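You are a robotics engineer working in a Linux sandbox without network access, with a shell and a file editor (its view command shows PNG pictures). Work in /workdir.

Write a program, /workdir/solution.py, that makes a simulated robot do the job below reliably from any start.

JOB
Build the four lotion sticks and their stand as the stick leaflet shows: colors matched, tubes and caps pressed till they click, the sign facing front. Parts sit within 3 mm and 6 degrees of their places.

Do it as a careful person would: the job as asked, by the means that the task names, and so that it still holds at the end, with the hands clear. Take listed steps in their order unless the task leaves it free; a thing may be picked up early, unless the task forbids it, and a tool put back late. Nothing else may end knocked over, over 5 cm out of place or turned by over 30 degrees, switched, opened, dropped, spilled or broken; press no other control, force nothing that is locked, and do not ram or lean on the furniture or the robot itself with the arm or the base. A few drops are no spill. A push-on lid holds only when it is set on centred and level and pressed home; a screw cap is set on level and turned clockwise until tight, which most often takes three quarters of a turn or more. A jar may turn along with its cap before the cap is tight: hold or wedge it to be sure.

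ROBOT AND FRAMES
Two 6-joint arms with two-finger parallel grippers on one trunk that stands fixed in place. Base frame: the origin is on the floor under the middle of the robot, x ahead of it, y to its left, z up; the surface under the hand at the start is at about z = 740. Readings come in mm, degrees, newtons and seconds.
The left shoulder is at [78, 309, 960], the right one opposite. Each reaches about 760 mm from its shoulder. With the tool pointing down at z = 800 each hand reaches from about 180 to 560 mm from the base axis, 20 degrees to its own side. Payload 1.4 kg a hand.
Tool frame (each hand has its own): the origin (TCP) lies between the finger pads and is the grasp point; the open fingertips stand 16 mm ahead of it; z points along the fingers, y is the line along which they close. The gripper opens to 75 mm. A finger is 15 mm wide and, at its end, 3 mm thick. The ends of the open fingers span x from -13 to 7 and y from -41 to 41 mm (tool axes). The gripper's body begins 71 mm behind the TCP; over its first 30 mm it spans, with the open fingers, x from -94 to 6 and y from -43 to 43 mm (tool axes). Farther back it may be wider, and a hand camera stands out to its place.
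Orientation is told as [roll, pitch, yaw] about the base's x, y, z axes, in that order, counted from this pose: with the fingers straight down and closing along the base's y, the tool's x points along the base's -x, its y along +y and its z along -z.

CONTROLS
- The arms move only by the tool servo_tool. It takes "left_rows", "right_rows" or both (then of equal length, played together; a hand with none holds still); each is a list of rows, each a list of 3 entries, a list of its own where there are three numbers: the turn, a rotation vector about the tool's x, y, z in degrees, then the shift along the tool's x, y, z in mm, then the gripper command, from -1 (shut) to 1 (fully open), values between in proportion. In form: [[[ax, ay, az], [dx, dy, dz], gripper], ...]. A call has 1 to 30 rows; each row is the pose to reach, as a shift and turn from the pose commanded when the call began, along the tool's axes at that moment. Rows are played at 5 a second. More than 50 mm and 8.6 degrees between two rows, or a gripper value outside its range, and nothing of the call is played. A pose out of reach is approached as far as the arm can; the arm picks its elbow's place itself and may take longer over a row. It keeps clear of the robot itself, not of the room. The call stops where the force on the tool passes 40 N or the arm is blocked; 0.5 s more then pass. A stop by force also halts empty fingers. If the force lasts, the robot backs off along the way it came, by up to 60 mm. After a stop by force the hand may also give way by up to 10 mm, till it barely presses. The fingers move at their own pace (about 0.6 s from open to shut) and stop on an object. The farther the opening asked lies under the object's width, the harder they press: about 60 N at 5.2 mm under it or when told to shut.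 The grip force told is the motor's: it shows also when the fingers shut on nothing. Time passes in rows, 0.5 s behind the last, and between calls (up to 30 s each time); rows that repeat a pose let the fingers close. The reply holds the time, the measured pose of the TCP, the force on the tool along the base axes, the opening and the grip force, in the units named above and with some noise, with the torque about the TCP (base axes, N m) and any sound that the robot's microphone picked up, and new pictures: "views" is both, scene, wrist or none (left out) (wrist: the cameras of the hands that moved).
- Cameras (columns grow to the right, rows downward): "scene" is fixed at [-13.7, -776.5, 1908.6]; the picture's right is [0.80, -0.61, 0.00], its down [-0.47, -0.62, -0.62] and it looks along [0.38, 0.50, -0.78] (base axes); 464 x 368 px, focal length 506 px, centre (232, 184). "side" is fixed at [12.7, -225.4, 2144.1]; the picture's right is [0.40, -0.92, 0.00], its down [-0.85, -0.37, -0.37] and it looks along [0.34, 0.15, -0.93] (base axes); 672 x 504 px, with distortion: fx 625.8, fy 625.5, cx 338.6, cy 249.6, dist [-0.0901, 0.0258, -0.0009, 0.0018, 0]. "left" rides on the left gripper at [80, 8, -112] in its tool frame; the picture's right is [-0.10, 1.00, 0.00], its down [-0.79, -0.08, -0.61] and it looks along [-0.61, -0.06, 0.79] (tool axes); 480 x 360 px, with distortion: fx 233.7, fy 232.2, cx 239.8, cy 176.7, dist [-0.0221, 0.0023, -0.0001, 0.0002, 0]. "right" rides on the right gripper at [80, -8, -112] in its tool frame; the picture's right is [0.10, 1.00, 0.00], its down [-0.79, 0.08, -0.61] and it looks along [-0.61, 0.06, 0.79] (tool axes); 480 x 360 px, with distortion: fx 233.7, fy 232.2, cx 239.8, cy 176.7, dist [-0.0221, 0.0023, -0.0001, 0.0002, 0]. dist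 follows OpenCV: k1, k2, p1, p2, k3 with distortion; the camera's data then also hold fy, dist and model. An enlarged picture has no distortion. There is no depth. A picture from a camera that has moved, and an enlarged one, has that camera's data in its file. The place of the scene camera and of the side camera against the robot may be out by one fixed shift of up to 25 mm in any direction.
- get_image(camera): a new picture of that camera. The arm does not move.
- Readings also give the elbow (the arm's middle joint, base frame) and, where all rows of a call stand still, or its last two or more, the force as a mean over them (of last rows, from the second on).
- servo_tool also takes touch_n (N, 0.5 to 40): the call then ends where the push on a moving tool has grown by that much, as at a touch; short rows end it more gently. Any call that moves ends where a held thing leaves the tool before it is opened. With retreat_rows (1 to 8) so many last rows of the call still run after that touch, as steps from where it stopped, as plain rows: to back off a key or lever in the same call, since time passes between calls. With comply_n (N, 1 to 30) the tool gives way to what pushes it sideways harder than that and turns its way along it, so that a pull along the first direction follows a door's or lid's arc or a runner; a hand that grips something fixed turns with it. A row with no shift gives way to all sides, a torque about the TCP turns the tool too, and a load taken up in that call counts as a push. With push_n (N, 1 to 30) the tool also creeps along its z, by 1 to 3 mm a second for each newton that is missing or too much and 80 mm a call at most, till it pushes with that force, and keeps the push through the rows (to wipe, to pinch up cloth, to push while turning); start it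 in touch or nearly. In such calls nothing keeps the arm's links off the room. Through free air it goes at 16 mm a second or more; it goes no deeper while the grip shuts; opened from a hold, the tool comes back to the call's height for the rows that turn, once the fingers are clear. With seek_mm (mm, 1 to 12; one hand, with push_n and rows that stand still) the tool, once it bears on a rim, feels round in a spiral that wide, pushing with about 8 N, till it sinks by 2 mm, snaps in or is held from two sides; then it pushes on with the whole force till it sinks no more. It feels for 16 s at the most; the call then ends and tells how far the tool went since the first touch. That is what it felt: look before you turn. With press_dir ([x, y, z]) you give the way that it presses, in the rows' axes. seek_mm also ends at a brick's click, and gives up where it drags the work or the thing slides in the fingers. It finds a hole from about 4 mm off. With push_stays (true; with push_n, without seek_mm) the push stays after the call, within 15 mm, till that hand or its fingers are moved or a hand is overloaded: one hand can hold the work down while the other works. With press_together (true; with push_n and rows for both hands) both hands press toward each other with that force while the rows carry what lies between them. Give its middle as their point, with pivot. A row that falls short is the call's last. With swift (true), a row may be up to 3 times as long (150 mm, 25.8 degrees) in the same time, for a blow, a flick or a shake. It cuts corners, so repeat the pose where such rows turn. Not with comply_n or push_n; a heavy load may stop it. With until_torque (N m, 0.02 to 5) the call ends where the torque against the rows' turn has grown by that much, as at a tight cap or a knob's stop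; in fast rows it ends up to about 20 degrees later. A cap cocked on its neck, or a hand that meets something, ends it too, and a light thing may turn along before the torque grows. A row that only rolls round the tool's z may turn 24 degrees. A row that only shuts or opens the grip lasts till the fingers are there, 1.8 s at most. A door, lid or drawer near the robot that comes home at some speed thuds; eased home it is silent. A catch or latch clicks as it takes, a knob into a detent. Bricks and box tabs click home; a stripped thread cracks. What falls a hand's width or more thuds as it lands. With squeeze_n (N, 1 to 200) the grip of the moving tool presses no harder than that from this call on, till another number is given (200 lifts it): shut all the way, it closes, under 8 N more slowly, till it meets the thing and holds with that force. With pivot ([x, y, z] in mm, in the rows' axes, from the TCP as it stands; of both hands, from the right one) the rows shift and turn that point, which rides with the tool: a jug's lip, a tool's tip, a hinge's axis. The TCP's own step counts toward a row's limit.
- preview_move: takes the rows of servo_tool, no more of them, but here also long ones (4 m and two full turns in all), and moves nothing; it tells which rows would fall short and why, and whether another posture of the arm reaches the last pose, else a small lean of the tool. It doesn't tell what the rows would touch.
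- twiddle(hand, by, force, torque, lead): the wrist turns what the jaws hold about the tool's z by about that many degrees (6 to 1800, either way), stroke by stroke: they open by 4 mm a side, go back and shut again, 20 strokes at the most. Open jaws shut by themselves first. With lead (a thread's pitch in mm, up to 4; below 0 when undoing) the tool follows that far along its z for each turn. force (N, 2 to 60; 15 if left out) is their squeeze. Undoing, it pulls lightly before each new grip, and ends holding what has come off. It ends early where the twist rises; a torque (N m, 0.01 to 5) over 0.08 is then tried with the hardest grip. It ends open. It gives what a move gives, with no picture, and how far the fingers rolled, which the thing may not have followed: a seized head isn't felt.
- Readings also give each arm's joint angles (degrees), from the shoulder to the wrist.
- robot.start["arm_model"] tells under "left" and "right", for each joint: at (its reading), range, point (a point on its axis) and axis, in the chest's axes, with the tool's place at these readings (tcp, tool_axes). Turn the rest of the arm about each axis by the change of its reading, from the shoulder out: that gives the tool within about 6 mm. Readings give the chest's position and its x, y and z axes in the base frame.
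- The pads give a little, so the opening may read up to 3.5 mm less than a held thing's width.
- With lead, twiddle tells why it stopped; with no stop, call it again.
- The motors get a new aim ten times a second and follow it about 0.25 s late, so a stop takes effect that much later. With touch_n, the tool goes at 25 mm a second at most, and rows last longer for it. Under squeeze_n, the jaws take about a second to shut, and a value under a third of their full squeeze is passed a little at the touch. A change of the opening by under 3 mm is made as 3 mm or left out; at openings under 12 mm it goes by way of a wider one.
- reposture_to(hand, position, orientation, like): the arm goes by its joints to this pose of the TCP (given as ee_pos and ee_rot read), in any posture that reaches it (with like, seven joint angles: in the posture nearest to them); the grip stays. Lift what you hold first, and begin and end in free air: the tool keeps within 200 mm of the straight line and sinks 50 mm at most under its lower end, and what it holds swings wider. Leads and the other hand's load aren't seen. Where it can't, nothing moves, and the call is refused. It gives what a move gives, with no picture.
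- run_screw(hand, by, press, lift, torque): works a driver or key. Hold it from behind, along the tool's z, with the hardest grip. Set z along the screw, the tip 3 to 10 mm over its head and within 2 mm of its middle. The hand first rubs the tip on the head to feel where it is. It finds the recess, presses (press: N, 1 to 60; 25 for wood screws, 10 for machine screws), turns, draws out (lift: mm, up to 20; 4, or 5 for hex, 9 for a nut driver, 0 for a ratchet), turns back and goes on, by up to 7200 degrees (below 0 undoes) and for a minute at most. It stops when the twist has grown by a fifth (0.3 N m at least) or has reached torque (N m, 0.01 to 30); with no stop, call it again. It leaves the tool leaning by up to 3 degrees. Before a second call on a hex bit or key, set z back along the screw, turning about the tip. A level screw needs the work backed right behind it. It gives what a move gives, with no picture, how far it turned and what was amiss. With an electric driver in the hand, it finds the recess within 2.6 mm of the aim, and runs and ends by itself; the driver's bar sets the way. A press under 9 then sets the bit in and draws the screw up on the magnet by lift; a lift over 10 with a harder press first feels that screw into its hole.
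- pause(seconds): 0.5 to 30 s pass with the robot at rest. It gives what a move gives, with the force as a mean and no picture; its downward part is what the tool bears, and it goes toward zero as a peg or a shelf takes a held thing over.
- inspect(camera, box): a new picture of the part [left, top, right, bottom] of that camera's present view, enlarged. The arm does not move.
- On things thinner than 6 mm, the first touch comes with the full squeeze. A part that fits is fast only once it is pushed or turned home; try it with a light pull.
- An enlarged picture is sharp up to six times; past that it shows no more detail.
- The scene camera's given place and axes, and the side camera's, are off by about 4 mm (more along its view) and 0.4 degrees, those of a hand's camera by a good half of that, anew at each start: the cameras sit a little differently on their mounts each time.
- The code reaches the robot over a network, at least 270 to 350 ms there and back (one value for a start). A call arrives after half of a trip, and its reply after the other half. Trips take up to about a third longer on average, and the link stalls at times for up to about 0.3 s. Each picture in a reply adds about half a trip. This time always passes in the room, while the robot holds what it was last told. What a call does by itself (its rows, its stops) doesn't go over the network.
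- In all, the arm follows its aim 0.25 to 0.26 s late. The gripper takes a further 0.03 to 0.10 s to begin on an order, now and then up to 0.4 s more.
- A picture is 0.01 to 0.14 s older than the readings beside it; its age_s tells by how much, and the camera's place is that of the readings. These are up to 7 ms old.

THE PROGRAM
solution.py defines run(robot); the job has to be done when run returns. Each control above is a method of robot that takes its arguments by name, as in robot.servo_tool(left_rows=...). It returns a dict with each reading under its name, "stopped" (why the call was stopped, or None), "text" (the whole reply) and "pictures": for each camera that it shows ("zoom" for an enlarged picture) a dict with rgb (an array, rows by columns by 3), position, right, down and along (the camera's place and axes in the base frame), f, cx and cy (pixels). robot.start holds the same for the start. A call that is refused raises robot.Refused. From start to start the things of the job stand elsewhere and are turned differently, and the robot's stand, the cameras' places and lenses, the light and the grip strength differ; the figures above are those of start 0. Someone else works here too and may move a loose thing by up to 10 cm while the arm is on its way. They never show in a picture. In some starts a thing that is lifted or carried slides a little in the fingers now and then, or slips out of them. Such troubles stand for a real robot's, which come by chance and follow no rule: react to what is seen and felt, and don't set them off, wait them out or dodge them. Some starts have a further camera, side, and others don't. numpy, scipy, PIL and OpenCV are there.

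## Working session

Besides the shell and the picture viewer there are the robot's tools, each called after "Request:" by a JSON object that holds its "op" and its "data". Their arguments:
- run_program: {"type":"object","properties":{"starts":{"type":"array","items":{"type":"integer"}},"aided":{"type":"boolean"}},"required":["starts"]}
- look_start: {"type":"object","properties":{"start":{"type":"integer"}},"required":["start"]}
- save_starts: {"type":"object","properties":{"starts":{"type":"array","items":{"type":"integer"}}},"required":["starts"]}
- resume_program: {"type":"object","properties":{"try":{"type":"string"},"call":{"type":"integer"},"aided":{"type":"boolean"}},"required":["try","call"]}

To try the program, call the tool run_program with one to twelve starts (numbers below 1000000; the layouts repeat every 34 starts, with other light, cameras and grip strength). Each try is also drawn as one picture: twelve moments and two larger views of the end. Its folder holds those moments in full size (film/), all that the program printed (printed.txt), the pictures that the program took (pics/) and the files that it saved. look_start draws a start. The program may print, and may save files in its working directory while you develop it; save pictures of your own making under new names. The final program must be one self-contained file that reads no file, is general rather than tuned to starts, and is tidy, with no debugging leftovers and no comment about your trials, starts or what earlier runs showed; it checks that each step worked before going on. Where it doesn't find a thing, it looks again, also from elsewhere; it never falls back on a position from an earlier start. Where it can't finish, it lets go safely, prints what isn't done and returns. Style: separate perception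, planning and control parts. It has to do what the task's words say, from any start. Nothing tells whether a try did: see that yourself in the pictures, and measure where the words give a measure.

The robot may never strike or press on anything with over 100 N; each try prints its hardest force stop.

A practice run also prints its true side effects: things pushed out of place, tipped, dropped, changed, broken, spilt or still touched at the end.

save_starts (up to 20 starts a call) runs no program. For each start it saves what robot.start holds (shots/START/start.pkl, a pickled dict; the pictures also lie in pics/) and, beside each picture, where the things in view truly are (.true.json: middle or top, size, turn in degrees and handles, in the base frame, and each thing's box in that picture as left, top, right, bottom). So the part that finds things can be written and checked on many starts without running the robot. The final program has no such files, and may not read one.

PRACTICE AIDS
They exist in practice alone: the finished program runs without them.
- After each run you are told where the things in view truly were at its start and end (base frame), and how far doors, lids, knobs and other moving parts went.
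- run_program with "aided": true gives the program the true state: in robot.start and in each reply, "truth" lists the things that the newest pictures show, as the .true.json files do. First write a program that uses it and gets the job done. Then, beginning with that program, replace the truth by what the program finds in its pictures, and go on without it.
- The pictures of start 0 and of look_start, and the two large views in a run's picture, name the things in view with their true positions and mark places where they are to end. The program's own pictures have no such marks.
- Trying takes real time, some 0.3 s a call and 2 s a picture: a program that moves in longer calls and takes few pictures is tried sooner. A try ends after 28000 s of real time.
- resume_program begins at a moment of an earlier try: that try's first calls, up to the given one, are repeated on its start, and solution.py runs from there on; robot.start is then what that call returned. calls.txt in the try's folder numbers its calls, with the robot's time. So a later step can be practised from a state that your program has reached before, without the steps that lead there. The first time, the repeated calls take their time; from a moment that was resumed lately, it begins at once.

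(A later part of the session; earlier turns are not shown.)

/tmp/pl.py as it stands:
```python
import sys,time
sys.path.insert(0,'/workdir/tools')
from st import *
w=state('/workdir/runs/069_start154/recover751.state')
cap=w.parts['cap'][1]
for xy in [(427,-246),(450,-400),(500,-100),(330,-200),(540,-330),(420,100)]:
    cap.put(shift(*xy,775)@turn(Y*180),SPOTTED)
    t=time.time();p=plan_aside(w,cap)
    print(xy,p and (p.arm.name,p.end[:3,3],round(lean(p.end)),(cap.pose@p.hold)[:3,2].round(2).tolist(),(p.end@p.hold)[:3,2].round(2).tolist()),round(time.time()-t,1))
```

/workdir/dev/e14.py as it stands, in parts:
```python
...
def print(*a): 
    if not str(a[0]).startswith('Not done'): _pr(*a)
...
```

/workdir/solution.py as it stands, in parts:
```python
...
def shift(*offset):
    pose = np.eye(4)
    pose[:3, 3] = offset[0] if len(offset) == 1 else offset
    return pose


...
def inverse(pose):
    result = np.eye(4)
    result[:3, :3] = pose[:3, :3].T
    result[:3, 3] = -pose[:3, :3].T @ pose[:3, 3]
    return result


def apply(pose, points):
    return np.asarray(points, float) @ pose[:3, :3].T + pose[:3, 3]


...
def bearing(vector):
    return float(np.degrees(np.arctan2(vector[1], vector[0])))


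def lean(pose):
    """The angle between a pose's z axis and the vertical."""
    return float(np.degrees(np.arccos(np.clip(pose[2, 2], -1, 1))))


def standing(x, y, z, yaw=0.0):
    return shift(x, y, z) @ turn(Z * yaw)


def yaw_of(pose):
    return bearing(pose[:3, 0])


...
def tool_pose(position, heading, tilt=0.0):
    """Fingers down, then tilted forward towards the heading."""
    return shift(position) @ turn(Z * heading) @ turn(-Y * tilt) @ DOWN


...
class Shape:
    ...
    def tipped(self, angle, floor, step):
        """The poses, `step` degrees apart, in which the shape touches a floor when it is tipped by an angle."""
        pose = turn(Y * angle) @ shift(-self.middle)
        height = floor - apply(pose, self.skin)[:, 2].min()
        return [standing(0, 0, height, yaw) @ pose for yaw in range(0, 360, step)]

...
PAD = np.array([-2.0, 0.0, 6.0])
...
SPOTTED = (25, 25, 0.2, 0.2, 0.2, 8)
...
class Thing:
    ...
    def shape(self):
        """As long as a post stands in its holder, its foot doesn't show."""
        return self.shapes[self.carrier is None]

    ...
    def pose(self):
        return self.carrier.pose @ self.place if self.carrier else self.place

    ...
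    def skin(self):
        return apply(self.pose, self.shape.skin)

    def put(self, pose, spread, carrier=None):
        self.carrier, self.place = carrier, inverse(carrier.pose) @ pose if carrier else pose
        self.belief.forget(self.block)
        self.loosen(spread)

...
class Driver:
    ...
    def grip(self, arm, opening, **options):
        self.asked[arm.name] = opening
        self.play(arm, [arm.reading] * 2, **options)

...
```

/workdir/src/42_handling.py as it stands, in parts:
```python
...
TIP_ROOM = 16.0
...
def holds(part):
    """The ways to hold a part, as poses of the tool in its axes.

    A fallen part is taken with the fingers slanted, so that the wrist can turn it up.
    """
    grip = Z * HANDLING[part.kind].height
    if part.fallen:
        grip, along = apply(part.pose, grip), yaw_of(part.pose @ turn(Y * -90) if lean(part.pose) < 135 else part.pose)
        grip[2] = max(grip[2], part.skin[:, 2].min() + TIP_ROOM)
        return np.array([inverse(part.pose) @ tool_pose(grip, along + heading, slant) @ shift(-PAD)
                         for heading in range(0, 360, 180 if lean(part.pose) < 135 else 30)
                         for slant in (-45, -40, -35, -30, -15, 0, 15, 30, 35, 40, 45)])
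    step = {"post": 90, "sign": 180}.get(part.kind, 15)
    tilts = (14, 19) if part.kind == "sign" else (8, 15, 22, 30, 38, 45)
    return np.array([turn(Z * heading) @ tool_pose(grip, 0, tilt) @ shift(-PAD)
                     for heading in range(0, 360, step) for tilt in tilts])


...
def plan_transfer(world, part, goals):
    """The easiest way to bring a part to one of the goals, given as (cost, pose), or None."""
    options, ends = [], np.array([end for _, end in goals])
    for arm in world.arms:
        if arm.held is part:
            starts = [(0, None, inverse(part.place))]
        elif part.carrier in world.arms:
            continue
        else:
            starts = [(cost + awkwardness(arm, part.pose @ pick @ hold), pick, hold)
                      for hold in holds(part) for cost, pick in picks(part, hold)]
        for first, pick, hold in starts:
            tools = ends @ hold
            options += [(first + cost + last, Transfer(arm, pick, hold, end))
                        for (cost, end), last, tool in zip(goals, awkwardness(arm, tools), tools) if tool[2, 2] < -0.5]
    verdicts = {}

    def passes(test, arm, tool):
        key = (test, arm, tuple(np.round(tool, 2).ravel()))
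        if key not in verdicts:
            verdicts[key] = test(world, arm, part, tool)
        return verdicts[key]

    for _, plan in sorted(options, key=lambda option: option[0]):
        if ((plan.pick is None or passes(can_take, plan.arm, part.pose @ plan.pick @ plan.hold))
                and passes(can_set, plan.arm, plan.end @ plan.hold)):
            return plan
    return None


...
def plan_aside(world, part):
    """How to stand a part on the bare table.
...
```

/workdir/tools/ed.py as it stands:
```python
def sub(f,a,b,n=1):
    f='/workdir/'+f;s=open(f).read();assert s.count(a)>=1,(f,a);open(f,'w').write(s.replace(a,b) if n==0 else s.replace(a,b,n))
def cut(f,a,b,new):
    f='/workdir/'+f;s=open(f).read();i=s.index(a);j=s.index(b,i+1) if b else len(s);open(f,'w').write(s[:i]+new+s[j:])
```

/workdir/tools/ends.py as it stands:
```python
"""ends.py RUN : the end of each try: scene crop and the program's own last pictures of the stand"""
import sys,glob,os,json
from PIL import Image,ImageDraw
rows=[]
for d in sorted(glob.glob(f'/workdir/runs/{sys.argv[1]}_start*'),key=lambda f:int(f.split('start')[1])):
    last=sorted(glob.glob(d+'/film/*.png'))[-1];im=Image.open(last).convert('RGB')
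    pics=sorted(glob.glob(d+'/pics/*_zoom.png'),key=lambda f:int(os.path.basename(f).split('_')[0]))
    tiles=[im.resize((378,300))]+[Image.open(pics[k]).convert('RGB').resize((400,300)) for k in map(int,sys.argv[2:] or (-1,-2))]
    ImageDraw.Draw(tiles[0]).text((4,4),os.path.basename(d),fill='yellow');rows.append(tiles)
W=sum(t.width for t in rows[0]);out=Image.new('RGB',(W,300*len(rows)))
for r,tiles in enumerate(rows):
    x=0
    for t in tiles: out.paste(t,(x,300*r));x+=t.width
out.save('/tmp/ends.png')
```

```bash
cd /workdir && python3 - <<'E'
import sys;sys.path.insert(0,'/workdir/tools')
from ed import *
cut('src/42_handling.py','        grip, along = apply(part.pose, grip)','    step = {"post"','''        grip, along = apply(part.pose, grip), bearing(part.pose[:3, 2])
        grip[2] = max(grip[2], part.skin[:, 2].min() + TIP_ROOM)
        headings = (along, along + 180) if lean(part.pose) < 135 else yaw_of(part.pose) + np.arange(0, 360, 30)
        return np.array([inverse(part.pose) @ tool_pose(grip, heading, slant) @ shift(-PAD)
                         for heading in headings for slant in (-45, -40, -35, -30, -15, 0, 15, 30, 35, 40, 45)])
''')
sub('src/42_handling.py','options, ends = [], np.array([end for _, end in goals])','options, ends = [], np.reshape([end for _, end in goals], (-1, 4, 4))')
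E
sed -i 's/,(450,-400)//' /tmp/pl.py; cat >> /tmp/pl.py <<'E'
print(plan_transfer(w,cap,[]))
cap.put(standing(470,-29,0,90)@cap.shape.tipped(90,740,360)[0],SPOTTED);p=plan_aside(w,cap);print(p.end[:3,3],lean(p.end))
E
python3 /tmp/pl.py; cat src/[0-9]*.py > solution.py; python3 -m py_compile solution.py; awk 'length>120' solution.py | wc -l; cp solution.py bak/solution_tidy2.py; cp -r src bak/src_075; md5sum solution.py
```

```text
(427, -246) ('right', array([470. , -29.3, 756. ]), 90, [0.0, 0.64, -0.77], [-0.0, 0.77, -0.64]) 1.7
(500, -100) ('right', array([470. , -29.3, 756. ]), 90, [0.56, -0.32, -0.77], [0.0, 0.77, -0.64]) 1.8
(330, -200) ('left', array([470. ,  -0.7, 756. ]), 90, [0.64, -0.0, -0.77], [-0.0, -0.77, -0.64]) 4.0
(540, -330) ('right', array([470. , -29.3, 756. ]), 90, [0.32, -0.56, -0.77], [-0.0, 0.77, -0.64]) 1.6
(420, 100) ('right', array([470. , -29.3, 756. ]), 90, [-0.32, 0.56, -0.77], [0.0, 0.77, -0.64]) 2.2
None
[410.   49.9 745.5] 19.999999999999993
0
b236aef53978f241427067ad372e7f22  solution.py
```

Request:
{"op": "run_program", "data": {"starts": [32,33,170,173,176,179]}}

```text
start 32: the program ran to its end; ended at 1167 s after 828 calls; force stops 0; side effects: none; picture: runs/075_start32/film.png
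truly, at the start (base frame, mm): counter stand middle [566.0, 41.0, 755.0], turned -42.0 degrees; purple twist dial middle [446.0, 314.0, 772.0], turned -93.0 degrees; purple balm refill middle [502.0, -399.0, 774.0], turned -91.0 degrees; green twist dial middle [453.0, 445.0, 772.0], turned -93.0 degrees; green balm refill middle [505.0, -267.0, 774.0], turned -91.0 degrees; orange twist dial middle [442.0, 248.0, 772.0], turned -93.0 degrees; orange balm refill middle [504.0, -333.0, 774.0], turned -91.0 degrees; blue twist dial middle [450.0, 380.0, 772.0], turned -93.0 degrees; blue balm refill middle [507.0, -201.0, 774.0], turned -91.0 degrees; slotted post middle [620.0, 387.0, 820.0], turned -93.0 degrees; slotted post middle [615.0, 287.0, 820.0], turned -93.0 degrees; wooden sign middle [600.0, -303.0, 775.0], turned -91.0 degrees; purple tube middle [524.0, 375.0, 771.0], turned -93.0 degrees; purple cap middle [432.0, -199.0, 760.0], turned -91.0 degrees; green tube middle [517.0, 244.0, 771.0], turned -93.0 degrees; green cap middle [429.0, -331.0, 760.0], turned -91.0 degrees
truly, at the end (base frame, mm): counter stand middle [295.0, 3.0, 755.0], turned -85.0 degrees; purple twist dial middle [277.0, 89.0, 790.0], turned -136.0 degrees; purple balm refill middle [277.0, 90.0, 817.0], turned -15.0 degrees; green twist dial middle [282.0, 31.0, 790.0], turned -164.0 degrees; green balm refill middle [282.0, 32.0, 817.0], turned -41.0 degrees; orange twist dial middle [286.0, -26.0, 790.0], turned -131.0 degrees; orange balm refill middle [286.0, -26.0, 817.0], turned -39.0 degrees; blue twist dial middle [291.0, -84.0, 790.0], turned -163.0 degrees; blue balm refill middle [291.0, -84.0, 817.0], turned -69.0 degrees; slotted post middle [339.0, -94.0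, 826.0], turned 94.0 degrees; slotted post middle [323.0, 105.0, 826.0], turned -85.0 degrees; wooden sign middle [331.0, 5.0, 881.0], turned -85.0 degrees; purple tube middle [277.0, 89.0, 807.0], turned -84.0 degrees; purple cap middle [277.0, 89.0, 838.0], turned -40.0 degrees; green tube middle [282.0, 31.0, 807.0], turned -87.0 degrees; green cap middle [282.0, 31.0, 838.0], turned -41.0 degrees
All parts are in place.

start 33: the program ran to its end; ended at 1239 s after 851 calls; force stops 0; side effects: none; picture: runs/075_start33/film.png
truly, at the start (base frame, mm): counter stand middle [526.0, -88.0, 755.0], turned 143.0 degrees; purple twist dial middle [454.0, 200.0, 772.0], turned -87.0 degrees; purple balm refill middle [519.0, -488.0, 774.0], turned -99.0 degrees; green twist dial middle [447.0, 331.0, 772.0], turned -87.0 degrees; green balm refill middle [541.0, -358.0, 774.0], turned -99.0 degrees; orange twist dial middle [458.0, 134.0, 772.0], turned -87.0 degrees; orange balm refill middle [530.0, -423.0, 774.0], turned -99.0 degrees; blue twist dial middle [451.0, 266.0, 772.0], turned -87.0 degrees; blue balm refill middle [552.0, -293.0, 774.0], turned -99.0 degrees; slotted post middle [619.0, 292.0, 820.0], turned -87.0 degrees; slotted post middle [625.0, 192.0, 820.0], turned -87.0 degrees; wooden sign middle [629.0, -406.0, 775.0], turned -99.0 degrees; purple tube middle [526.0, 270.0, 771.0], turned -87.0 degrees; purple cap middle [478.0, -281.0, 760.0], turned -99.0 degrees; green tube middle [533.0, 138.0, 771.0], turned -87.0 degrees; green cap middle [456.0, -411.0, 760.0], turned -99.0 degrees
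truly, at the end (base frame, mm): counter stand middle [296.0, -29.0, 755.0], turned -93.0 degrees; purple twist dial middle [289.0, 59.0, 790.0], turned -117.0 degrees; purple balm refill middle [289.0, 59.0, 817.0], turned -11.0 degrees; green twist dial middle [286.0, 1.0, 790.0], turned -136.0 degrees; green balm refill middle [286.0, 1.0, 817.0], turned -43.0 degrees; orange twist dial middle [284.0, -57.0, 790.0], turned -119.0 degrees; orange balm refill middle [283.0, -58.0, 817.0], turned -45.0 degrees; blue twist dial middle [281.0, -115.0, 790.0], turned -149.0 degrees; blue balm refill middle [282.0, -115.0, 817.0], turned -56.0 degrees; slotted post middle [327.0, -131.0, 826.0], turned 87.0 degrees; slotted post middle [336.0, 70.0, 826.0], turned -93.0 degrees; wooden sign middle [332.0, -31.0, 881.0], turned -93.0 degrees; purple tube middle [289.0, 59.0, 807.0], turned -92.0 degrees; purple cap middle [289.0, 59.0, 838.0], turned -43.0 degrees; green tube middle [286.0, 1.0, 807.0], turned -90.0 degrees; green cap middle [286.0, 1.0, 838.0], turned -23.0 degrees
the orange tube isn't where it was
All parts are in place.

start 170: the program ran to its end; ended at 1233 s after 881 calls; force stops 0; side effects: none; picture: runs/075_start170/film.png
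truly, at the start (base frame, mm): counter stand middle [567.0, -139.0, 755.0], turned -89.0 degrees; purple twist dial middle [489.0, 225.0, 772.0], turned -92.0 degrees; purple balm refill middle [556.0, -540.0, 774.0], turned -95.0 degrees; green twist dial middle [492.0, 356.0, 772.0], turned -92.0 degrees; green balm refill middle [567.0, -408.0, 774.0], turned -95.0 degrees; orange twist dial middle [487.0, 159.0, 772.0], turned -92.0 degrees; orange balm refill middle [562.0, -474.0, 774.0], turned -95.0 degrees; blue twist dial middle [491.0, 291.0, 772.0], turned -92.0 degrees; blue balm refill middle [573.0, -342.0, 774.0], turned -95.0 degrees; slotted post middle [661.0, 303.0, 820.0], turned -92.0 degrees; slotted post middle [658.0, 203.0, 820.0], turned -92.0 degrees; wooden sign middle [659.0, -449.0, 775.0], turned -95.0 degrees; purple tube middle [565.0, 289.0, 771.0], turned -92.0 degrees; purple cap middle [498.0, -336.0, 760.0], turned -95.0 degrees; green tube middle [562.0, 157.0, 771.0], turned -92.0 degrees; green cap middle [487.0, -468.0, 760.0], turned -95.0 degrees
truly, at the end (base frame, mm): counter stand middle [287.0, -22.0, 755.0], turned -91.0 degrees; purple twist dial middle [277.0, 66.0, 790.0], turned -121.0 degrees; purple balm refill middle [277.0, 66.0, 817.0], turned 1.0 degrees; green twist dial middle [276.0, 8.0, 790.0], turned -151.0 degrees; green balm refill middle [276.0, 8.0, 817.0], turned -24.0 degrees; orange twist dial middle [275.0, -50.0, 790.0], turned -136.0 degrees; orange balm refill middle [275.0, -50.0, 817.0], turned -37.0 degrees; blue twist dial middle [275.0, -108.0, 790.0], turned -147.0 degrees; blue balm refill middle [275.0, -108.0, 817.0], turned -46.0 degrees; slotted post middle [320.0,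 -122.0, 826.0], turned 89.0 degrees; slotted post middle [324.0, 78.0, 826.0], turned -90.0 degrees; wooden sign middle [322.0, -23.0, 881.0], turned -91.0 degrees; purple tube middle [277.0, 66.0, 807.0], turned -89.0 degrees; purple cap middle [277.0, 66.0, 838.0], turned -35.0 degrees; green tube middle [276.0, 8.0, 807.0], turned -89.0 degrees; green cap middle [276.0, 8.0, 838.0], turned -20.0 degrees
All parts are in place.

start 173: the program ran to its end; ended at 1172 s after 827 calls; force stops 0; side effects: none; picture: runs/075_start173/film.png
truly, at the start (base frame, mm): counter stand middle [501.0, -13.0, 755.0], turned 17.0 degrees; purple twist dial middle [439.0, 271.0, 772.0], turned -94.0 degrees; purple balm refill middle [545.0, -428.0, 774.0], turned -88.0 degrees; green twist dial middle [448.0, 402.0, 772.0], turned -94.0 degrees; green balm refill middle [539.0, -296.0, 774.0], turned -88.0 degrees; orange twist dial middle [435.0, 205.0, 772.0], turned -94.0 degrees; orange balm refill middle [542.0, -362.0, 774.0], turned -88.0 degrees; blue twist dial middle [443.0, 337.0, 772.0], turned -94.0 degrees; blue balm refill middle [537.0, -230.0, 774.0], turned -88.0 degrees; slotted post middle [614.0, 343.0, 820.0], turned -94.0 degrees; slotted post middle [608.0, 243.0, 820.0], turned -94.0 degrees; wooden sign middle [636.0, -325.0, 775.0], turned -88.0 degrees; purple tube middle [518.0, 332.0, 771.0], turned -94.0 degrees; purple cap middle [462.0, -233.0, 760.0], turned -88.0 degrees; green tube middle [510.0, 200.0, 771.0], turned -94.0 degrees; green cap middle [467.0, -365.0, 760.0], turned -88.0 degrees
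truly, at the end (base frame, mm): counter stand middle [308.0, -12.0, 755.0], turned -89.0 degrees; purple twist dial middle [295.0, 75.0, 790.0], turned -141.0 degrees; green twist dial middle [296.0, 17.0, 790.0], turned -167.0 degrees; green balm refill middle [297.0, 17.0, 817.0], turned -21.0 degrees; orange twist dial middle [297.0, -41.0, 790.0], turned -139.0 degrees; orange balm refill middle [297.0, -40.0, 817.0], turned -21.0 degrees; blue twist dial middle [298.0, -99.0, 790.0], turned -151.0 degrees; blue balm refill middle [298.0, -99.0, 817.0], turned -56.0 degrees; slotted post middle [341.0, 88.0, 826.0], turned -89.0 degrees; slotted post middle [345.0, -111.0, 826.0], turned 91.0 degrees; wooden sign middle [343.0, -12.0, 881.0], turned -89.0 degrees; purple tube middle [295.0, 75.0, 807.0], turned -90.0 degrees; purple cap middle [295.0, 75.0, 838.0], turned -41.0 degrees; green tube middle [296.0, 17.0, 807.0], turned -90.0 degrees; green cap middle [296.0, 17.0, 838.0], turned -27.0 degrees; orange tube middle [297.0, -41.0, 807.0], turned -90.0 degrees
All parts are in place.

start 176: the program ran to its end; ended at 1167 s after 809 calls; force stops 0; side effects: none; picture: runs/075_start176/film.png
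truly, at the start (base frame, mm): counter stand middle [488.0, -65.0, 755.0], turned -85.0 degrees; purple twist dial middle [490.0, 216.0, 772.0], turned -85.0 degrees; purple balm refill middle [564.0, -514.0, 774.0], turned -82.0 degrees; green twist dial middle [478.0, 348.0, 772.0], turned -85.0 degrees; green balm refill middle [547.0, -383.0, 774.0], turned -82.0 degrees; orange twist dial middle [496.0, 151.0, 772.0], turned -85.0 degrees; orange balm refill middle [555.0, -449.0, 774.0], turned -82.0 degrees; blue twist dial middle [484.0, 282.0, 772.0], turned -85.0 degrees; blue balm refill middle [538.0, -318.0, 774.0], turned -82.0 degrees; slotted post middle [652.0, 315.0, 820.0], turned -85.0 degrees; slotted post middle [661.0, 215.0, 820.0], turned -85.0 degrees; wooden sign middle [645.0, -403.0, 775.0], turned -82.0 degrees; purple tube middle [559.0, 289.0, 771.0], turned -85.0 degrees; purple cap middle [463.0, -328.0, 760.0], turned -82.0 degrees; green tube middle [571.0, 158.0, 771.0], turned -85.0 degrees; green cap middle [481.0, -459.0, 760.0], turned -82.0 degrees
truly, at the end (base frame, mm): counter stand middle [295.0, -20.0, 755.0], turned -90.0 degrees; purple twist dial middle [285.0, 67.0, 790.0], turned -117.0 degrees; purple balm refill middle [285.0, 67.0, 817.0], turned 6.0 degrees; green twist dial middle [283.0, 8.0, 790.0], turned -140.0 degrees; green balm refill middle [284.0, 8.0, 817.0], turned -1.0 degrees; orange twist dial middle [284.0, -49.0, 790.0], turned -132.0 degrees; orange balm refill middle [284.0, -49.0, 817.0], turned -21.0 degrees; blue twist dial middle [284.0, -107.0, 790.0], turned -145.0 degrees; blue balm refill middle [283.0, -108.0, 817.0], turned -37.0 degrees; slotted post middle [330.0, -121.0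, 826.0], turned 90.0 degrees; slotted post middle [331.0, 80.0, 826.0], turned -90.0 degrees; wooden sign middle [331.0, -21.0, 881.0], turned -90.0 degrees; purple tube middle [285.0, 67.0, 807.0], turned -89.0 degrees; purple cap middle [285.0, 67.0, 838.0], turned -22.0 degrees; green tube middle [283.0, 8.0, 807.0], turned -89.0 degrees; green cap middle [283.0, 8.0, 838.0], turned -7.0 degrees
All parts are in place.

start 179: the program ran to its end; ended at 1175 s after 821 calls; force stops 0; side effects: none; picture: runs/075_start179/film.png
truly, at the start (base frame, mm): counter stand middle [512.0, 11.0, 755.0], turned -94.0 degrees; purple twist dial middle [436.0, 331.0, 772.0], turned -101.0 degrees; purple balm refill middle [538.0, -393.0, 774.0], turned -93.0 degrees; green twist dial middle [462.0, 460.0, 772.0], turned -101.0 degrees; green balm refill middle [544.0, -261.0, 774.0], turned -93.0 degrees; orange twist dial middle [422.0, 266.0, 772.0], turned -101.0 degrees; orange balm refill middle [541.0, -327.0, 774.0], turned -93.0 degrees; blue twist dial middle [449.0, 396.0, 772.0], turned -101.0 degrees; blue balm refill middle [547.0, -195.0, 774.0], turned -93.0 degrees; slotted post middle [619.0, 379.0, 820.0], turned -101.0 degrees; slotted post middle [599.0, 281.0, 820.0], turned -101.0 degrees; wooden sign middle [637.0, -298.0, 775.0], turned -93.0 degrees; purple tube middle [522.0, 381.0, 771.0], turned -101.0 degrees; purple cap middle [472.0, -192.0, 760.0], turned -93.0 degrees; green tube middle [496.0, 252.0, 771.0], turned -101.0 degrees; green cap middle [466.0, -323.0, 760.0], turned -93.0 degrees
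truly, at the end (base frame, mm): counter stand middle [303.0, -1.0, 755.0], turned -90.0 degrees; purple twist dial middle [292.0, 86.0, 790.0], turned -149.0 degrees; purple balm refill middle [292.0, 86.0, 817.0], turned -24.0 degrees; green twist dial middle [292.0, 28.0, 790.0], turned -161.0 degrees; green balm refill middle [291.0, 28.0, 817.0], turned -31.0 degrees; orange twist dial middle [291.0, -30.0, 790.0], turned -162.0 degrees; orange balm refill middle [292.0, -29.0, 817.0], turned -54.0 degrees; blue twist dial middle [291.0, -88.0, 790.0], turned -174.0 degrees; blue balm refill middle [292.0, -87.0, 817.0], turned -61.0 degrees; slotted post middle [337.0, -102.0, 826.0], turned 90.0 degrees; slotted post middle [338.0, 99.0, 826.0], turned -90.0 degrees; wooden sign middle [338.0, -1.0, 881.0], turned -90.0 degrees; purple tube middle [292.0, 86.0, 807.0], turned -91.0 degrees; purple cap middle [292.0, 86.0, 838.0], turned -47.0 degrees; green tube middle [292.0, 28.0, 807.0], turned -92.0 degrees; green cap middle [292.0, 28.0, 838.0], turned -33.0 degrees
All parts are in place.
```

```bash
cd /workdir && md5sum solution.py bak/solution_tidy2.py && python3 tools/ends.py 075
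```

```text
b236aef53978f241427067ad372e7f22  solution.py
b236aef53978f241427067ad372e7f22  bak/solution_tidy2.py
```

View /tmp/ends.png

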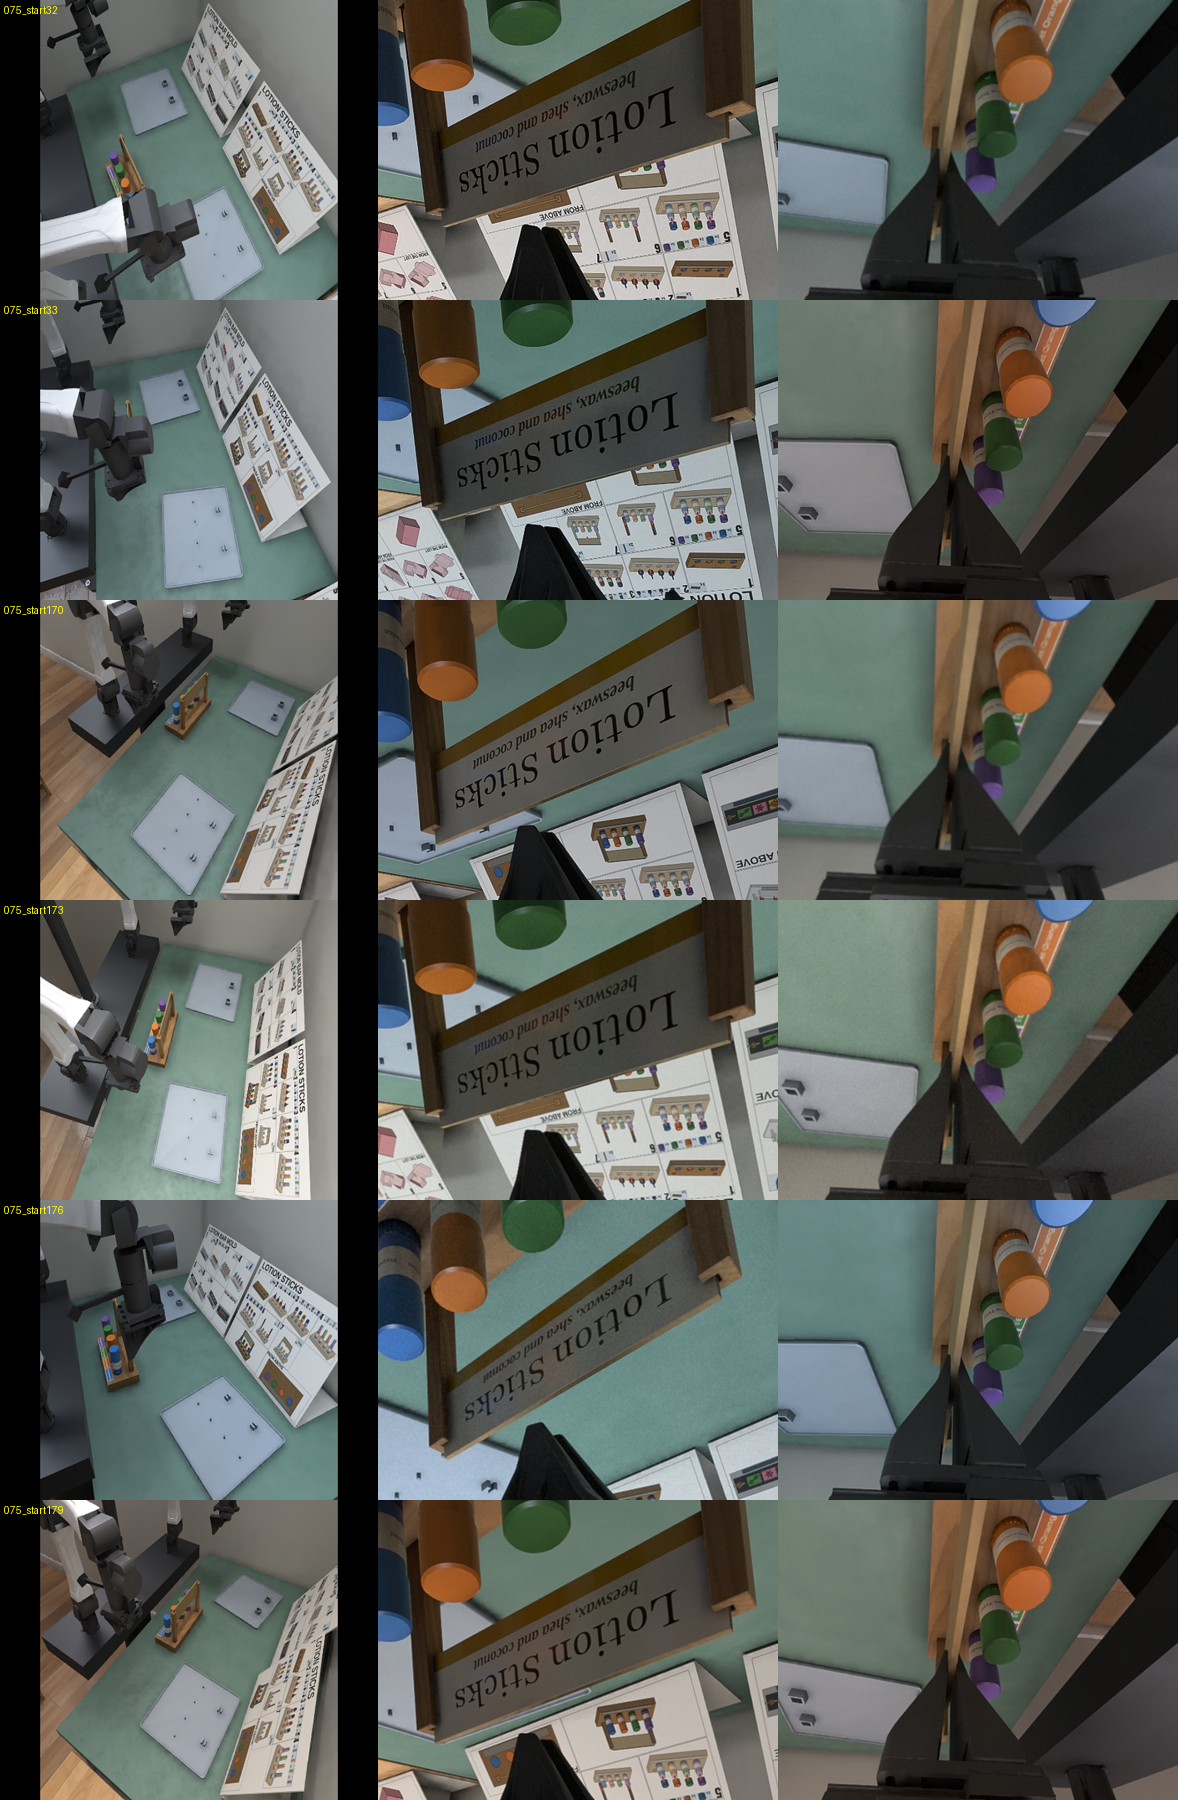

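Request:
{"op": "run_program", "data": {"starts": [182,185,188,191,194,200]}}

```text
start 182: the program ran to its end; ended at 1322 s after 903 calls; force stops 0; side effects: none; picture: runs/076_start182/film.png
truly, at the start (base frame, mm): counter stand middle [489.0, -90.0, 755.0], turned -86.0 degrees; purple twist dial middle [487.0, 204.0, 772.0], turned -86.0 degrees; purple balm refill middle [515.0, -533.0, 774.0], turned -82.0 degrees; green twist dial middle [477.0, 336.0, 772.0], turned -86.0 degrees; green balm refill middle [497.0, -402.0, 774.0], turned -82.0 degrees; orange twist dial middle [491.0, 138.0, 772.0], turned -86.0 degrees; orange balm refill middle [506.0, -467.0, 774.0], turned -82.0 degrees; blue twist dial middle [482.0, 270.0, 772.0], turned -86.0 degrees; blue balm refill middle [488.0, -337.0, 774.0], turned -82.0 degrees; slotted post middle [650.0, 299.0, 820.0], turned -86.0 degrees; slotted post middle [657.0, 199.0, 820.0], turned -86.0 degrees; wooden sign middle [595.0, -422.0, 775.0], turned -82.0 degrees; purple tube middle [557.0, 275.0, 771.0], turned -86.0 degrees; purple cap middle [414.0, -347.0, 760.0], turned -82.0 degrees; green tube middle [566.0, 143.0, 771.0], turned -86.0 degrees; green cap middle [431.0, -478.0, 760.0], turned -82.0 degrees
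truly, at the end (base frame, mm): counter stand middle [302.0, -22.0, 755.0], turned -89.0 degrees; purple twist dial middle [290.0, 66.0, 790.0], turned -121.0 degrees; purple balm refill middle [290.0, 66.0, 817.0], turned 0.0 degrees; green twist dial middle [290.0, 8.0, 790.0], turned -145.0 degrees; green balm refill middle [291.0, 8.0, 817.0], turned -5.0 degrees; orange twist dial middle [290.0, -50.0, 790.0], turned -132.0 degrees; orange balm refill middle [291.0, -51.0, 817.0], turned -26.0 degrees; blue twist dial middle [291.0, -108.0, 790.0], turned -143.0 degrees; blue balm refill middle [292.0, -108.0, 817.0], turned -34.0 degrees; slotted post middle [338.0, -121.0, 826.0], turned 91.0 degrees; slotted post middle [335.0, 79.0, 826.0], turned -89.0 degrees; wooden sign middle [337.0, -21.0, 881.0], turned -89.0 degrees; purple tube middle [290.0, 66.0, 807.0], turned -92.0 degrees; purple cap middle [290.0, 66.0, 838.0], turned -7.0 degrees; green tube middle [290.0, 8.0, 807.0], turned -89.0 degrees; green cap middle [290.0, 8.0, 838.0], turned 8.0 degrees
the stand isn't where it was
All parts are in place.

start 185: the program ran to its end; ended at 1232 s after 852 calls; force stops 0; side effects: none; picture: runs/076_start185/film.png
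truly, at the start (base frame, mm): counter stand middle [476.0, -33.0, 755.0], turned -163.0 degrees; purple twist dial middle [425.0, 205.0, 772.0], turned -92.0 degrees; purple balm refill middle [512.0, -532.0, 774.0], turned -84.0 degrees; green twist dial middle [429.0, 337.0, 772.0], turned -92.0 degrees; green balm refill middle [497.0, -401.0, 774.0], turned -84.0 degrees; orange twist dial middle [423.0, 139.0, 772.0], turned -92.0 degrees; orange balm refill middle [505.0, -467.0, 774.0], turned -84.0 degrees; blue twist dial middle [427.0, 271.0, 772.0], turned -92.0 degrees; blue balm refill middle [490.0, -336.0, 774.0], turned -84.0 degrees; slotted post middle [598.0, 283.0, 820.0], turned -92.0 degrees; slotted post middle [595.0, 183.0, 820.0], turned -92.0 degrees; wooden sign middle [595.0, -423.0, 775.0], turned -84.0 degrees; purple tube middle [502.0, 269.0, 771.0], turned -92.0 degrees; purple cap middle [415.0, -344.0, 760.0], turned -84.0 degrees; green tube middle [498.0, 137.0, 771.0], turned -92.0 degrees; green cap middle [430.0, -475.0, 760.0], turned -84.0 degrees
truly, at the end (base frame, mm): counter stand middle [292.0, -31.0, 755.0], turned -89.0 degrees; purple twist dial middle [279.0, 57.0, 790.0], turned -122.0 degrees; purple balm refill middle [280.0, 57.0, 817.0], turned -1.0 degrees; green twist dial middle [280.0, -2.0, 790.0], turned -150.0 degrees; green balm refill middle [280.0, -1.0, 817.0], turned -14.0 degrees; orange twist dial middle [281.0, -60.0, 790.0], turned -123.0 degrees; orange balm refill middle [281.0, -61.0, 817.0], turned -24.0 degrees; blue twist dial middle [281.0, -117.0, 790.0], turned -154.0 degrees; blue balm refill middle [282.0, -117.0, 817.0], turned -32.0 degrees; slotted post middle [328.0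, -130.0, 826.0], turned 91.0 degrees; slotted post middle [325.0, 70.0, 826.0], turned -89.0 degrees; wooden sign middle [327.0, -30.0, 881.0], turned -89.0 degrees; purple tube middle [279.0, 57.0, 807.0], turned -90.0 degrees; purple cap middle [279.0, 57.0, 838.0], turned -23.0 degrees; green tube middle [280.0, -2.0, 807.0], turned -86.0 degrees; green cap middle [280.0, -2.0, 838.0], turned 6.0 degrees
the blue refill isn't in the fingers
All parts are in place.

start 188: the program ran to its end; ended at 1284 s after 912 calls; force stops 0; side effects: none; picture: runs/076_start188/film.png
truly, at the start (base frame, mm): counter stand middle [513.0, -13.0, 755.0], turned 98.0 degrees; purple twist dial middle [462.0, 332.0, 772.0], turned -100.0 degrees; purple balm refill middle [489.0, -419.0, 774.0], turned -90.0 degrees; green twist dial middle [485.0, 462.0, 772.0], turned -100.0 degrees; green balm refill middle [490.0, -287.0, 774.0], turned -90.0 degrees; orange twist dial middle [450.0, 267.0, 772.0], turned -100.0 degrees; orange balm refill middle [490.0, -353.0, 774.0], turned -90.0 degrees; blue twist dial middle [474.0, 397.0, 772.0], turned -100.0 degrees; blue balm refill middle [490.0, -221.0, 774.0], turned -90.0 degrees; slotted post middle [644.0, 383.0, 820.0], turned -100.0 degrees; slotted post middle [626.0, 285.0, 820.0], turned -100.0 degrees; wooden sign middle [585.0, -320.0, 775.0], turned -90.0 degrees; purple tube middle [547.0, 383.0, 771.0], turned -100.0 degrees; purple cap middle [415.0, -221.0, 760.0], turned -90.0 degrees; green tube middle [524.0, 253.0, 771.0], turned -100.0 degrees; green cap middle [415.0, -353.0, 760.0], turned -90.0 degrees
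truly, at the end (base frame, mm): counter stand middle [294.0, -21.0, 755.0], turned -93.0 degrees; purple twist dial middle [287.0, 67.0, 790.0], turned -149.0 degrees; purple balm refill middle [287.0, 67.0, 817.0], turned -20.0 degrees; green twist dial middle [283.0, 9.0, 790.0], turned -161.0 degrees; green balm refill middle [284.0, 8.0, 817.0], turned -33.0 degrees; orange twist dial middle [281.0, -49.0, 790.0], turned -164.0 degrees; orange balm refill middle [281.0, -50.0, 817.0], turned -46.0 degrees; blue twist dial middle [278.0, -108.0, 790.0], turned -178.0 degrees; blue balm refill middle [278.0, -108.0, 817.0], turned -63.0 degrees; slotted post middle [324.0, -123.0, 826.0], turned 87.0 degrees; slotted post middle [334.0, 77.0, 826.0], turned -93.0 degrees; wooden sign middle [329.0, -25.0, 881.0], turned -93.0 degrees; purple tube middle [287.0, 67.0, 807.0], turned -94.0 degrees; purple cap middle [287.0, 67.0, 838.0], turned -48.0 degrees; green tube middle [283.0, 9.0, 807.0], turned -93.0 degrees; green cap middle [283.0, 9.0, 838.0], turned -18.0 degrees
All parts are in place.

start 191: the program ran to its end; ended at 1288 s after 890 calls; force stops 0; side effects: none; picture: runs/076_start191/film.png
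truly, at the start (base frame, mm): counter stand middle [532.0, -105.0, 755.0], turned -93.0 degrees; purple twist dial middle [433.0, 182.0, 772.0], turned -94.0 degrees; purple balm refill middle [523.0, -498.0, 774.0], turned -90.0 degrees; green twist dial middle [441.0, 313.0, 772.0], turned -94.0 degrees; green balm refill middle [523.0, -366.0, 774.0], turned -90.0 degrees; orange twist dial middle [429.0, 116.0, 772.0], turned -94.0 degrees; orange balm refill middle [523.0, -432.0, 774.0], turned -90.0 degrees; blue twist dial middle [437.0, 248.0, 772.0], turned -94.0 degrees; blue balm refill middle [523.0, -300.0, 774.0], turned -90.0 degrees; slotted post middle [608.0, 254.0, 820.0], turned -94.0 degrees; slotted post middle [602.0, 154.0, 820.0], turned -94.0 degrees; wooden sign middle [618.0, -399.0, 775.0], turned -90.0 degrees; purple tube middle [512.0, 243.0, 771.0], turned -94.0 degrees; purple cap middle [448.0, -300.0, 760.0], turned -90.0 degrees; green tube middle [504.0, 111.0, 771.0], turned -94.0 degrees; green cap middle [448.0, -432.0, 760.0], turned -90.0 degrees
truly, at the end (base frame, mm): counter stand middle [300.0, -12.0, 755.0], turned -90.0 degrees; purple twist dial middle [289.0, 75.0, 790.0], turned -123.0 degrees; purple balm refill middle [289.0, 75.0, 817.0], turned 1.0 degrees; green twist dial middle [289.0, 17.0, 790.0], turned -153.0 degrees; green balm refill middle [289.0, 17.0, 817.0], turned -17.0 degrees; orange twist dial middle [289.0, -41.0, 790.0], turned -125.0 degrees; orange balm refill middle [290.0, -42.0, 817.0], turned -30.0 degrees; blue twist dial middle [289.0, -99.0, 790.0], turned -139.0 degrees; blue balm refill middle [289.0, -98.0, 817.0], turned -45.0 degrees; slotted post middle [335.0,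 87.0, 826.0], turned -90.0 degrees; slotted post middle [336.0, -112.0, 826.0], turned 90.0 degrees; wooden sign middle [335.0, -12.0, 881.0], turned -90.0 degrees; purple tube middle [289.0, 75.0, 807.0], turned -88.0 degrees; purple cap middle [289.0, 75.0, 838.0], turned -30.0 degrees; green tube middle [289.0, 17.0, 807.0], turned -89.0 degrees; green cap middle [289.0, 17.0, 838.0], turned -15.0 degrees
All parts are in place.

start 194: the program ran to its end; ended at 1317 s after 912 calls; force stops 0; side effects: none; picture: runs/076_start194/film.png
truly, at the start (base frame, mm): counter stand middle [502.0, -116.0, 755.0], turned -163.0 degrees; purple twist dial middle [420.0, 207.0, 772.0], turned -92.0 degrees; purple balm refill middle [518.0, -470.0, 774.0], turned -91.0 degrees; green twist dial middle [424.0, 339.0, 772.0], turned -92.0 degrees; green balm refill middle [521.0, -338.0, 774.0], turned -91.0 degrees; orange twist dial middle [418.0, 141.0, 772.0], turned -92.0 degrees; orange balm refill middle [520.0, -404.0, 774.0], turned -91.0 degrees; blue twist dial middle [422.0, 273.0, 772.0], turned -92.0 degrees; blue balm refill middle [522.0, -272.0, 774.0], turned -91.0 degrees; slotted post middle [592.0, 284.0, 820.0], turned -92.0 degrees; slotted post middle [589.0, 184.0, 820.0], turned -92.0 degrees; wooden sign middle [615.0, -373.0, 775.0], turned -91.0 degrees; purple tube middle [497.0, 270.0, 771.0], turned -92.0 degrees; purple cap middle [447.0, -271.0, 760.0], turned -91.0 degrees; green tube middle [493.0, 138.0, 771.0], turned -92.0 degrees; green cap middle [445.0, -403.0, 760.0], turned -91.0 degrees
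truly, at the end (base frame, mm): counter stand middle [288.0, -23.0, 755.0], turned -91.0 degrees; purple twist dial middle [277.0, 65.0, 790.0], turned -128.0 degrees; purple balm refill middle [278.0, 65.0, 817.0], turned -20.0 degrees; green twist dial middle [277.0, 6.0, 790.0], turned -152.0 degrees; green balm refill middle [277.0, 6.0, 817.0], turned -30.0 degrees; orange twist dial middle [276.0, -51.0, 790.0], turned -123.0 degrees; orange balm refill middle [276.0, -52.0, 817.0], turned -31.0 degrees; blue twist dial middle [275.0, -109.0, 790.0], turned -152.0 degrees; blue balm refill middle [274.0, -109.0, 817.0], turned -44.0 degrees; slotted post middle [321.0, -123.0, 826.0], turned 89.0 degrees; slotted post middle [325.0, 78.0, 826.0], turned -91.0 degrees; wooden sign middle [323.0, -23.0, 881.0], turned -91.0 degrees; purple tube middle [277.0, 65.0, 807.0], turned -93.0 degrees; green tube middle [277.0, 6.0, 807.0], turned -89.0 degrees; green cap middle [277.0, 6.0, 838.0], turned -17.0 degrees; orange tube middle [276.0, -51.0, 807.0], turned -90.0 degrees
the stand isn't where it was
the stand didn't follow the hand
All parts are in place.

start 200: the program ran to its end; ended at 1187 s after 840 calls; force stops 0; side effects: none; picture: runs/076_start200/film.png
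truly, at the start (base frame, mm): counter stand middle [548.0, -88.0, 755.0], turned -85.0 degrees; purple twist dial middle [433.0, 206.0, 772.0], turned -99.0 degrees; purple balm refill middle [499.0, -530.0, 774.0], turned -111.0 degrees; green twist dial middle [452.0, 337.0, 772.0], turned -99.0 degrees; green balm refill middle [546.0, -407.0, 774.0], turned -111.0 degrees; orange twist dial middle [423.0, 141.0, 772.0], turned -99.0 degrees; orange balm refill middle [523.0, -468.0, 774.0], turned -111.0 degrees; blue twist dial middle [442.0, 272.0, 772.0], turned -99.0 degrees; blue balm refill middle [570.0, -345.0, 774.0], turned -111.0 degrees; slotted post middle [613.0, 263.0, 820.0], turned -99.0 degrees; slotted post middle [598.0, 164.0, 820.0], turned -99.0 degrees; wooden sign middle [623.0, -471.0, 775.0], turned -111.0 degrees; purple tube middle [517.0, 260.0, 771.0], turned -99.0 degrees; purple cap middle [500.0, -318.0, 760.0], turned -111.0 degrees; green tube middle [497.0, 130.0, 771.0], turned -99.0 degrees; green cap middle [453.0, -442.0, 760.0], turned -111.0 degrees
truly, at the end (base frame, mm): counter stand middle [294.0, -22.0, 755.0], turned -89.0 degrees; purple twist dial middle [282.0, 65.0, 790.0], turned -126.0 degrees; purple balm refill middle [281.0, 64.0, 817.0], turned -20.0 degrees; green twist dial middle [282.0, 7.0, 790.0], turned -162.0 degrees; green balm refill middle [282.0, 7.0, 817.0], turned -38.0 degrees; orange twist dial middle [283.0, -50.0, 790.0], turned -129.0 degrees; orange balm refill middle [283.0, -50.0, 817.0], turned -49.0 degrees; blue twist dial middle [284.0, -109.0, 790.0], turned -165.0 degrees; blue balm refill middle [283.0, -109.0, 817.0], turned -67.0 degrees; slotted post middle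 [328.0, 79.0, 826.0], turned -89.0 degrees; slotted post middle [330.0, -121.0, 826.0], turned 91.0 degrees; wooden sign middle [329.0, -22.0, 881.0], turned -89.0 degrees; purple tube middle [282.0, 65.0, 807.0], turned -89.0 degrees; purple cap middle [282.0, 65.0, 838.0], turned -39.0 degrees; green tube middle [282.0, 7.0, 807.0], turned -91.0 degrees; green cap middle [282.0, 7.0, 838.0], turned -35.0 degrees
All parts are in place.
```

```bash
cd /workdir && md5sum solution.py bak/solution_tidy2.py && wc -l solution.py && python3 tools/ends.py 076 && ls
```

```text
b236aef53978f241427067ad372e7f22  solution.py
b236aef53978f241427067ad372e7f22  bak/solution_tidy2.py
2280 solution.py
__pycache__
bak
dev
pics
runs
shots
solution.py
src
start0
tools
```

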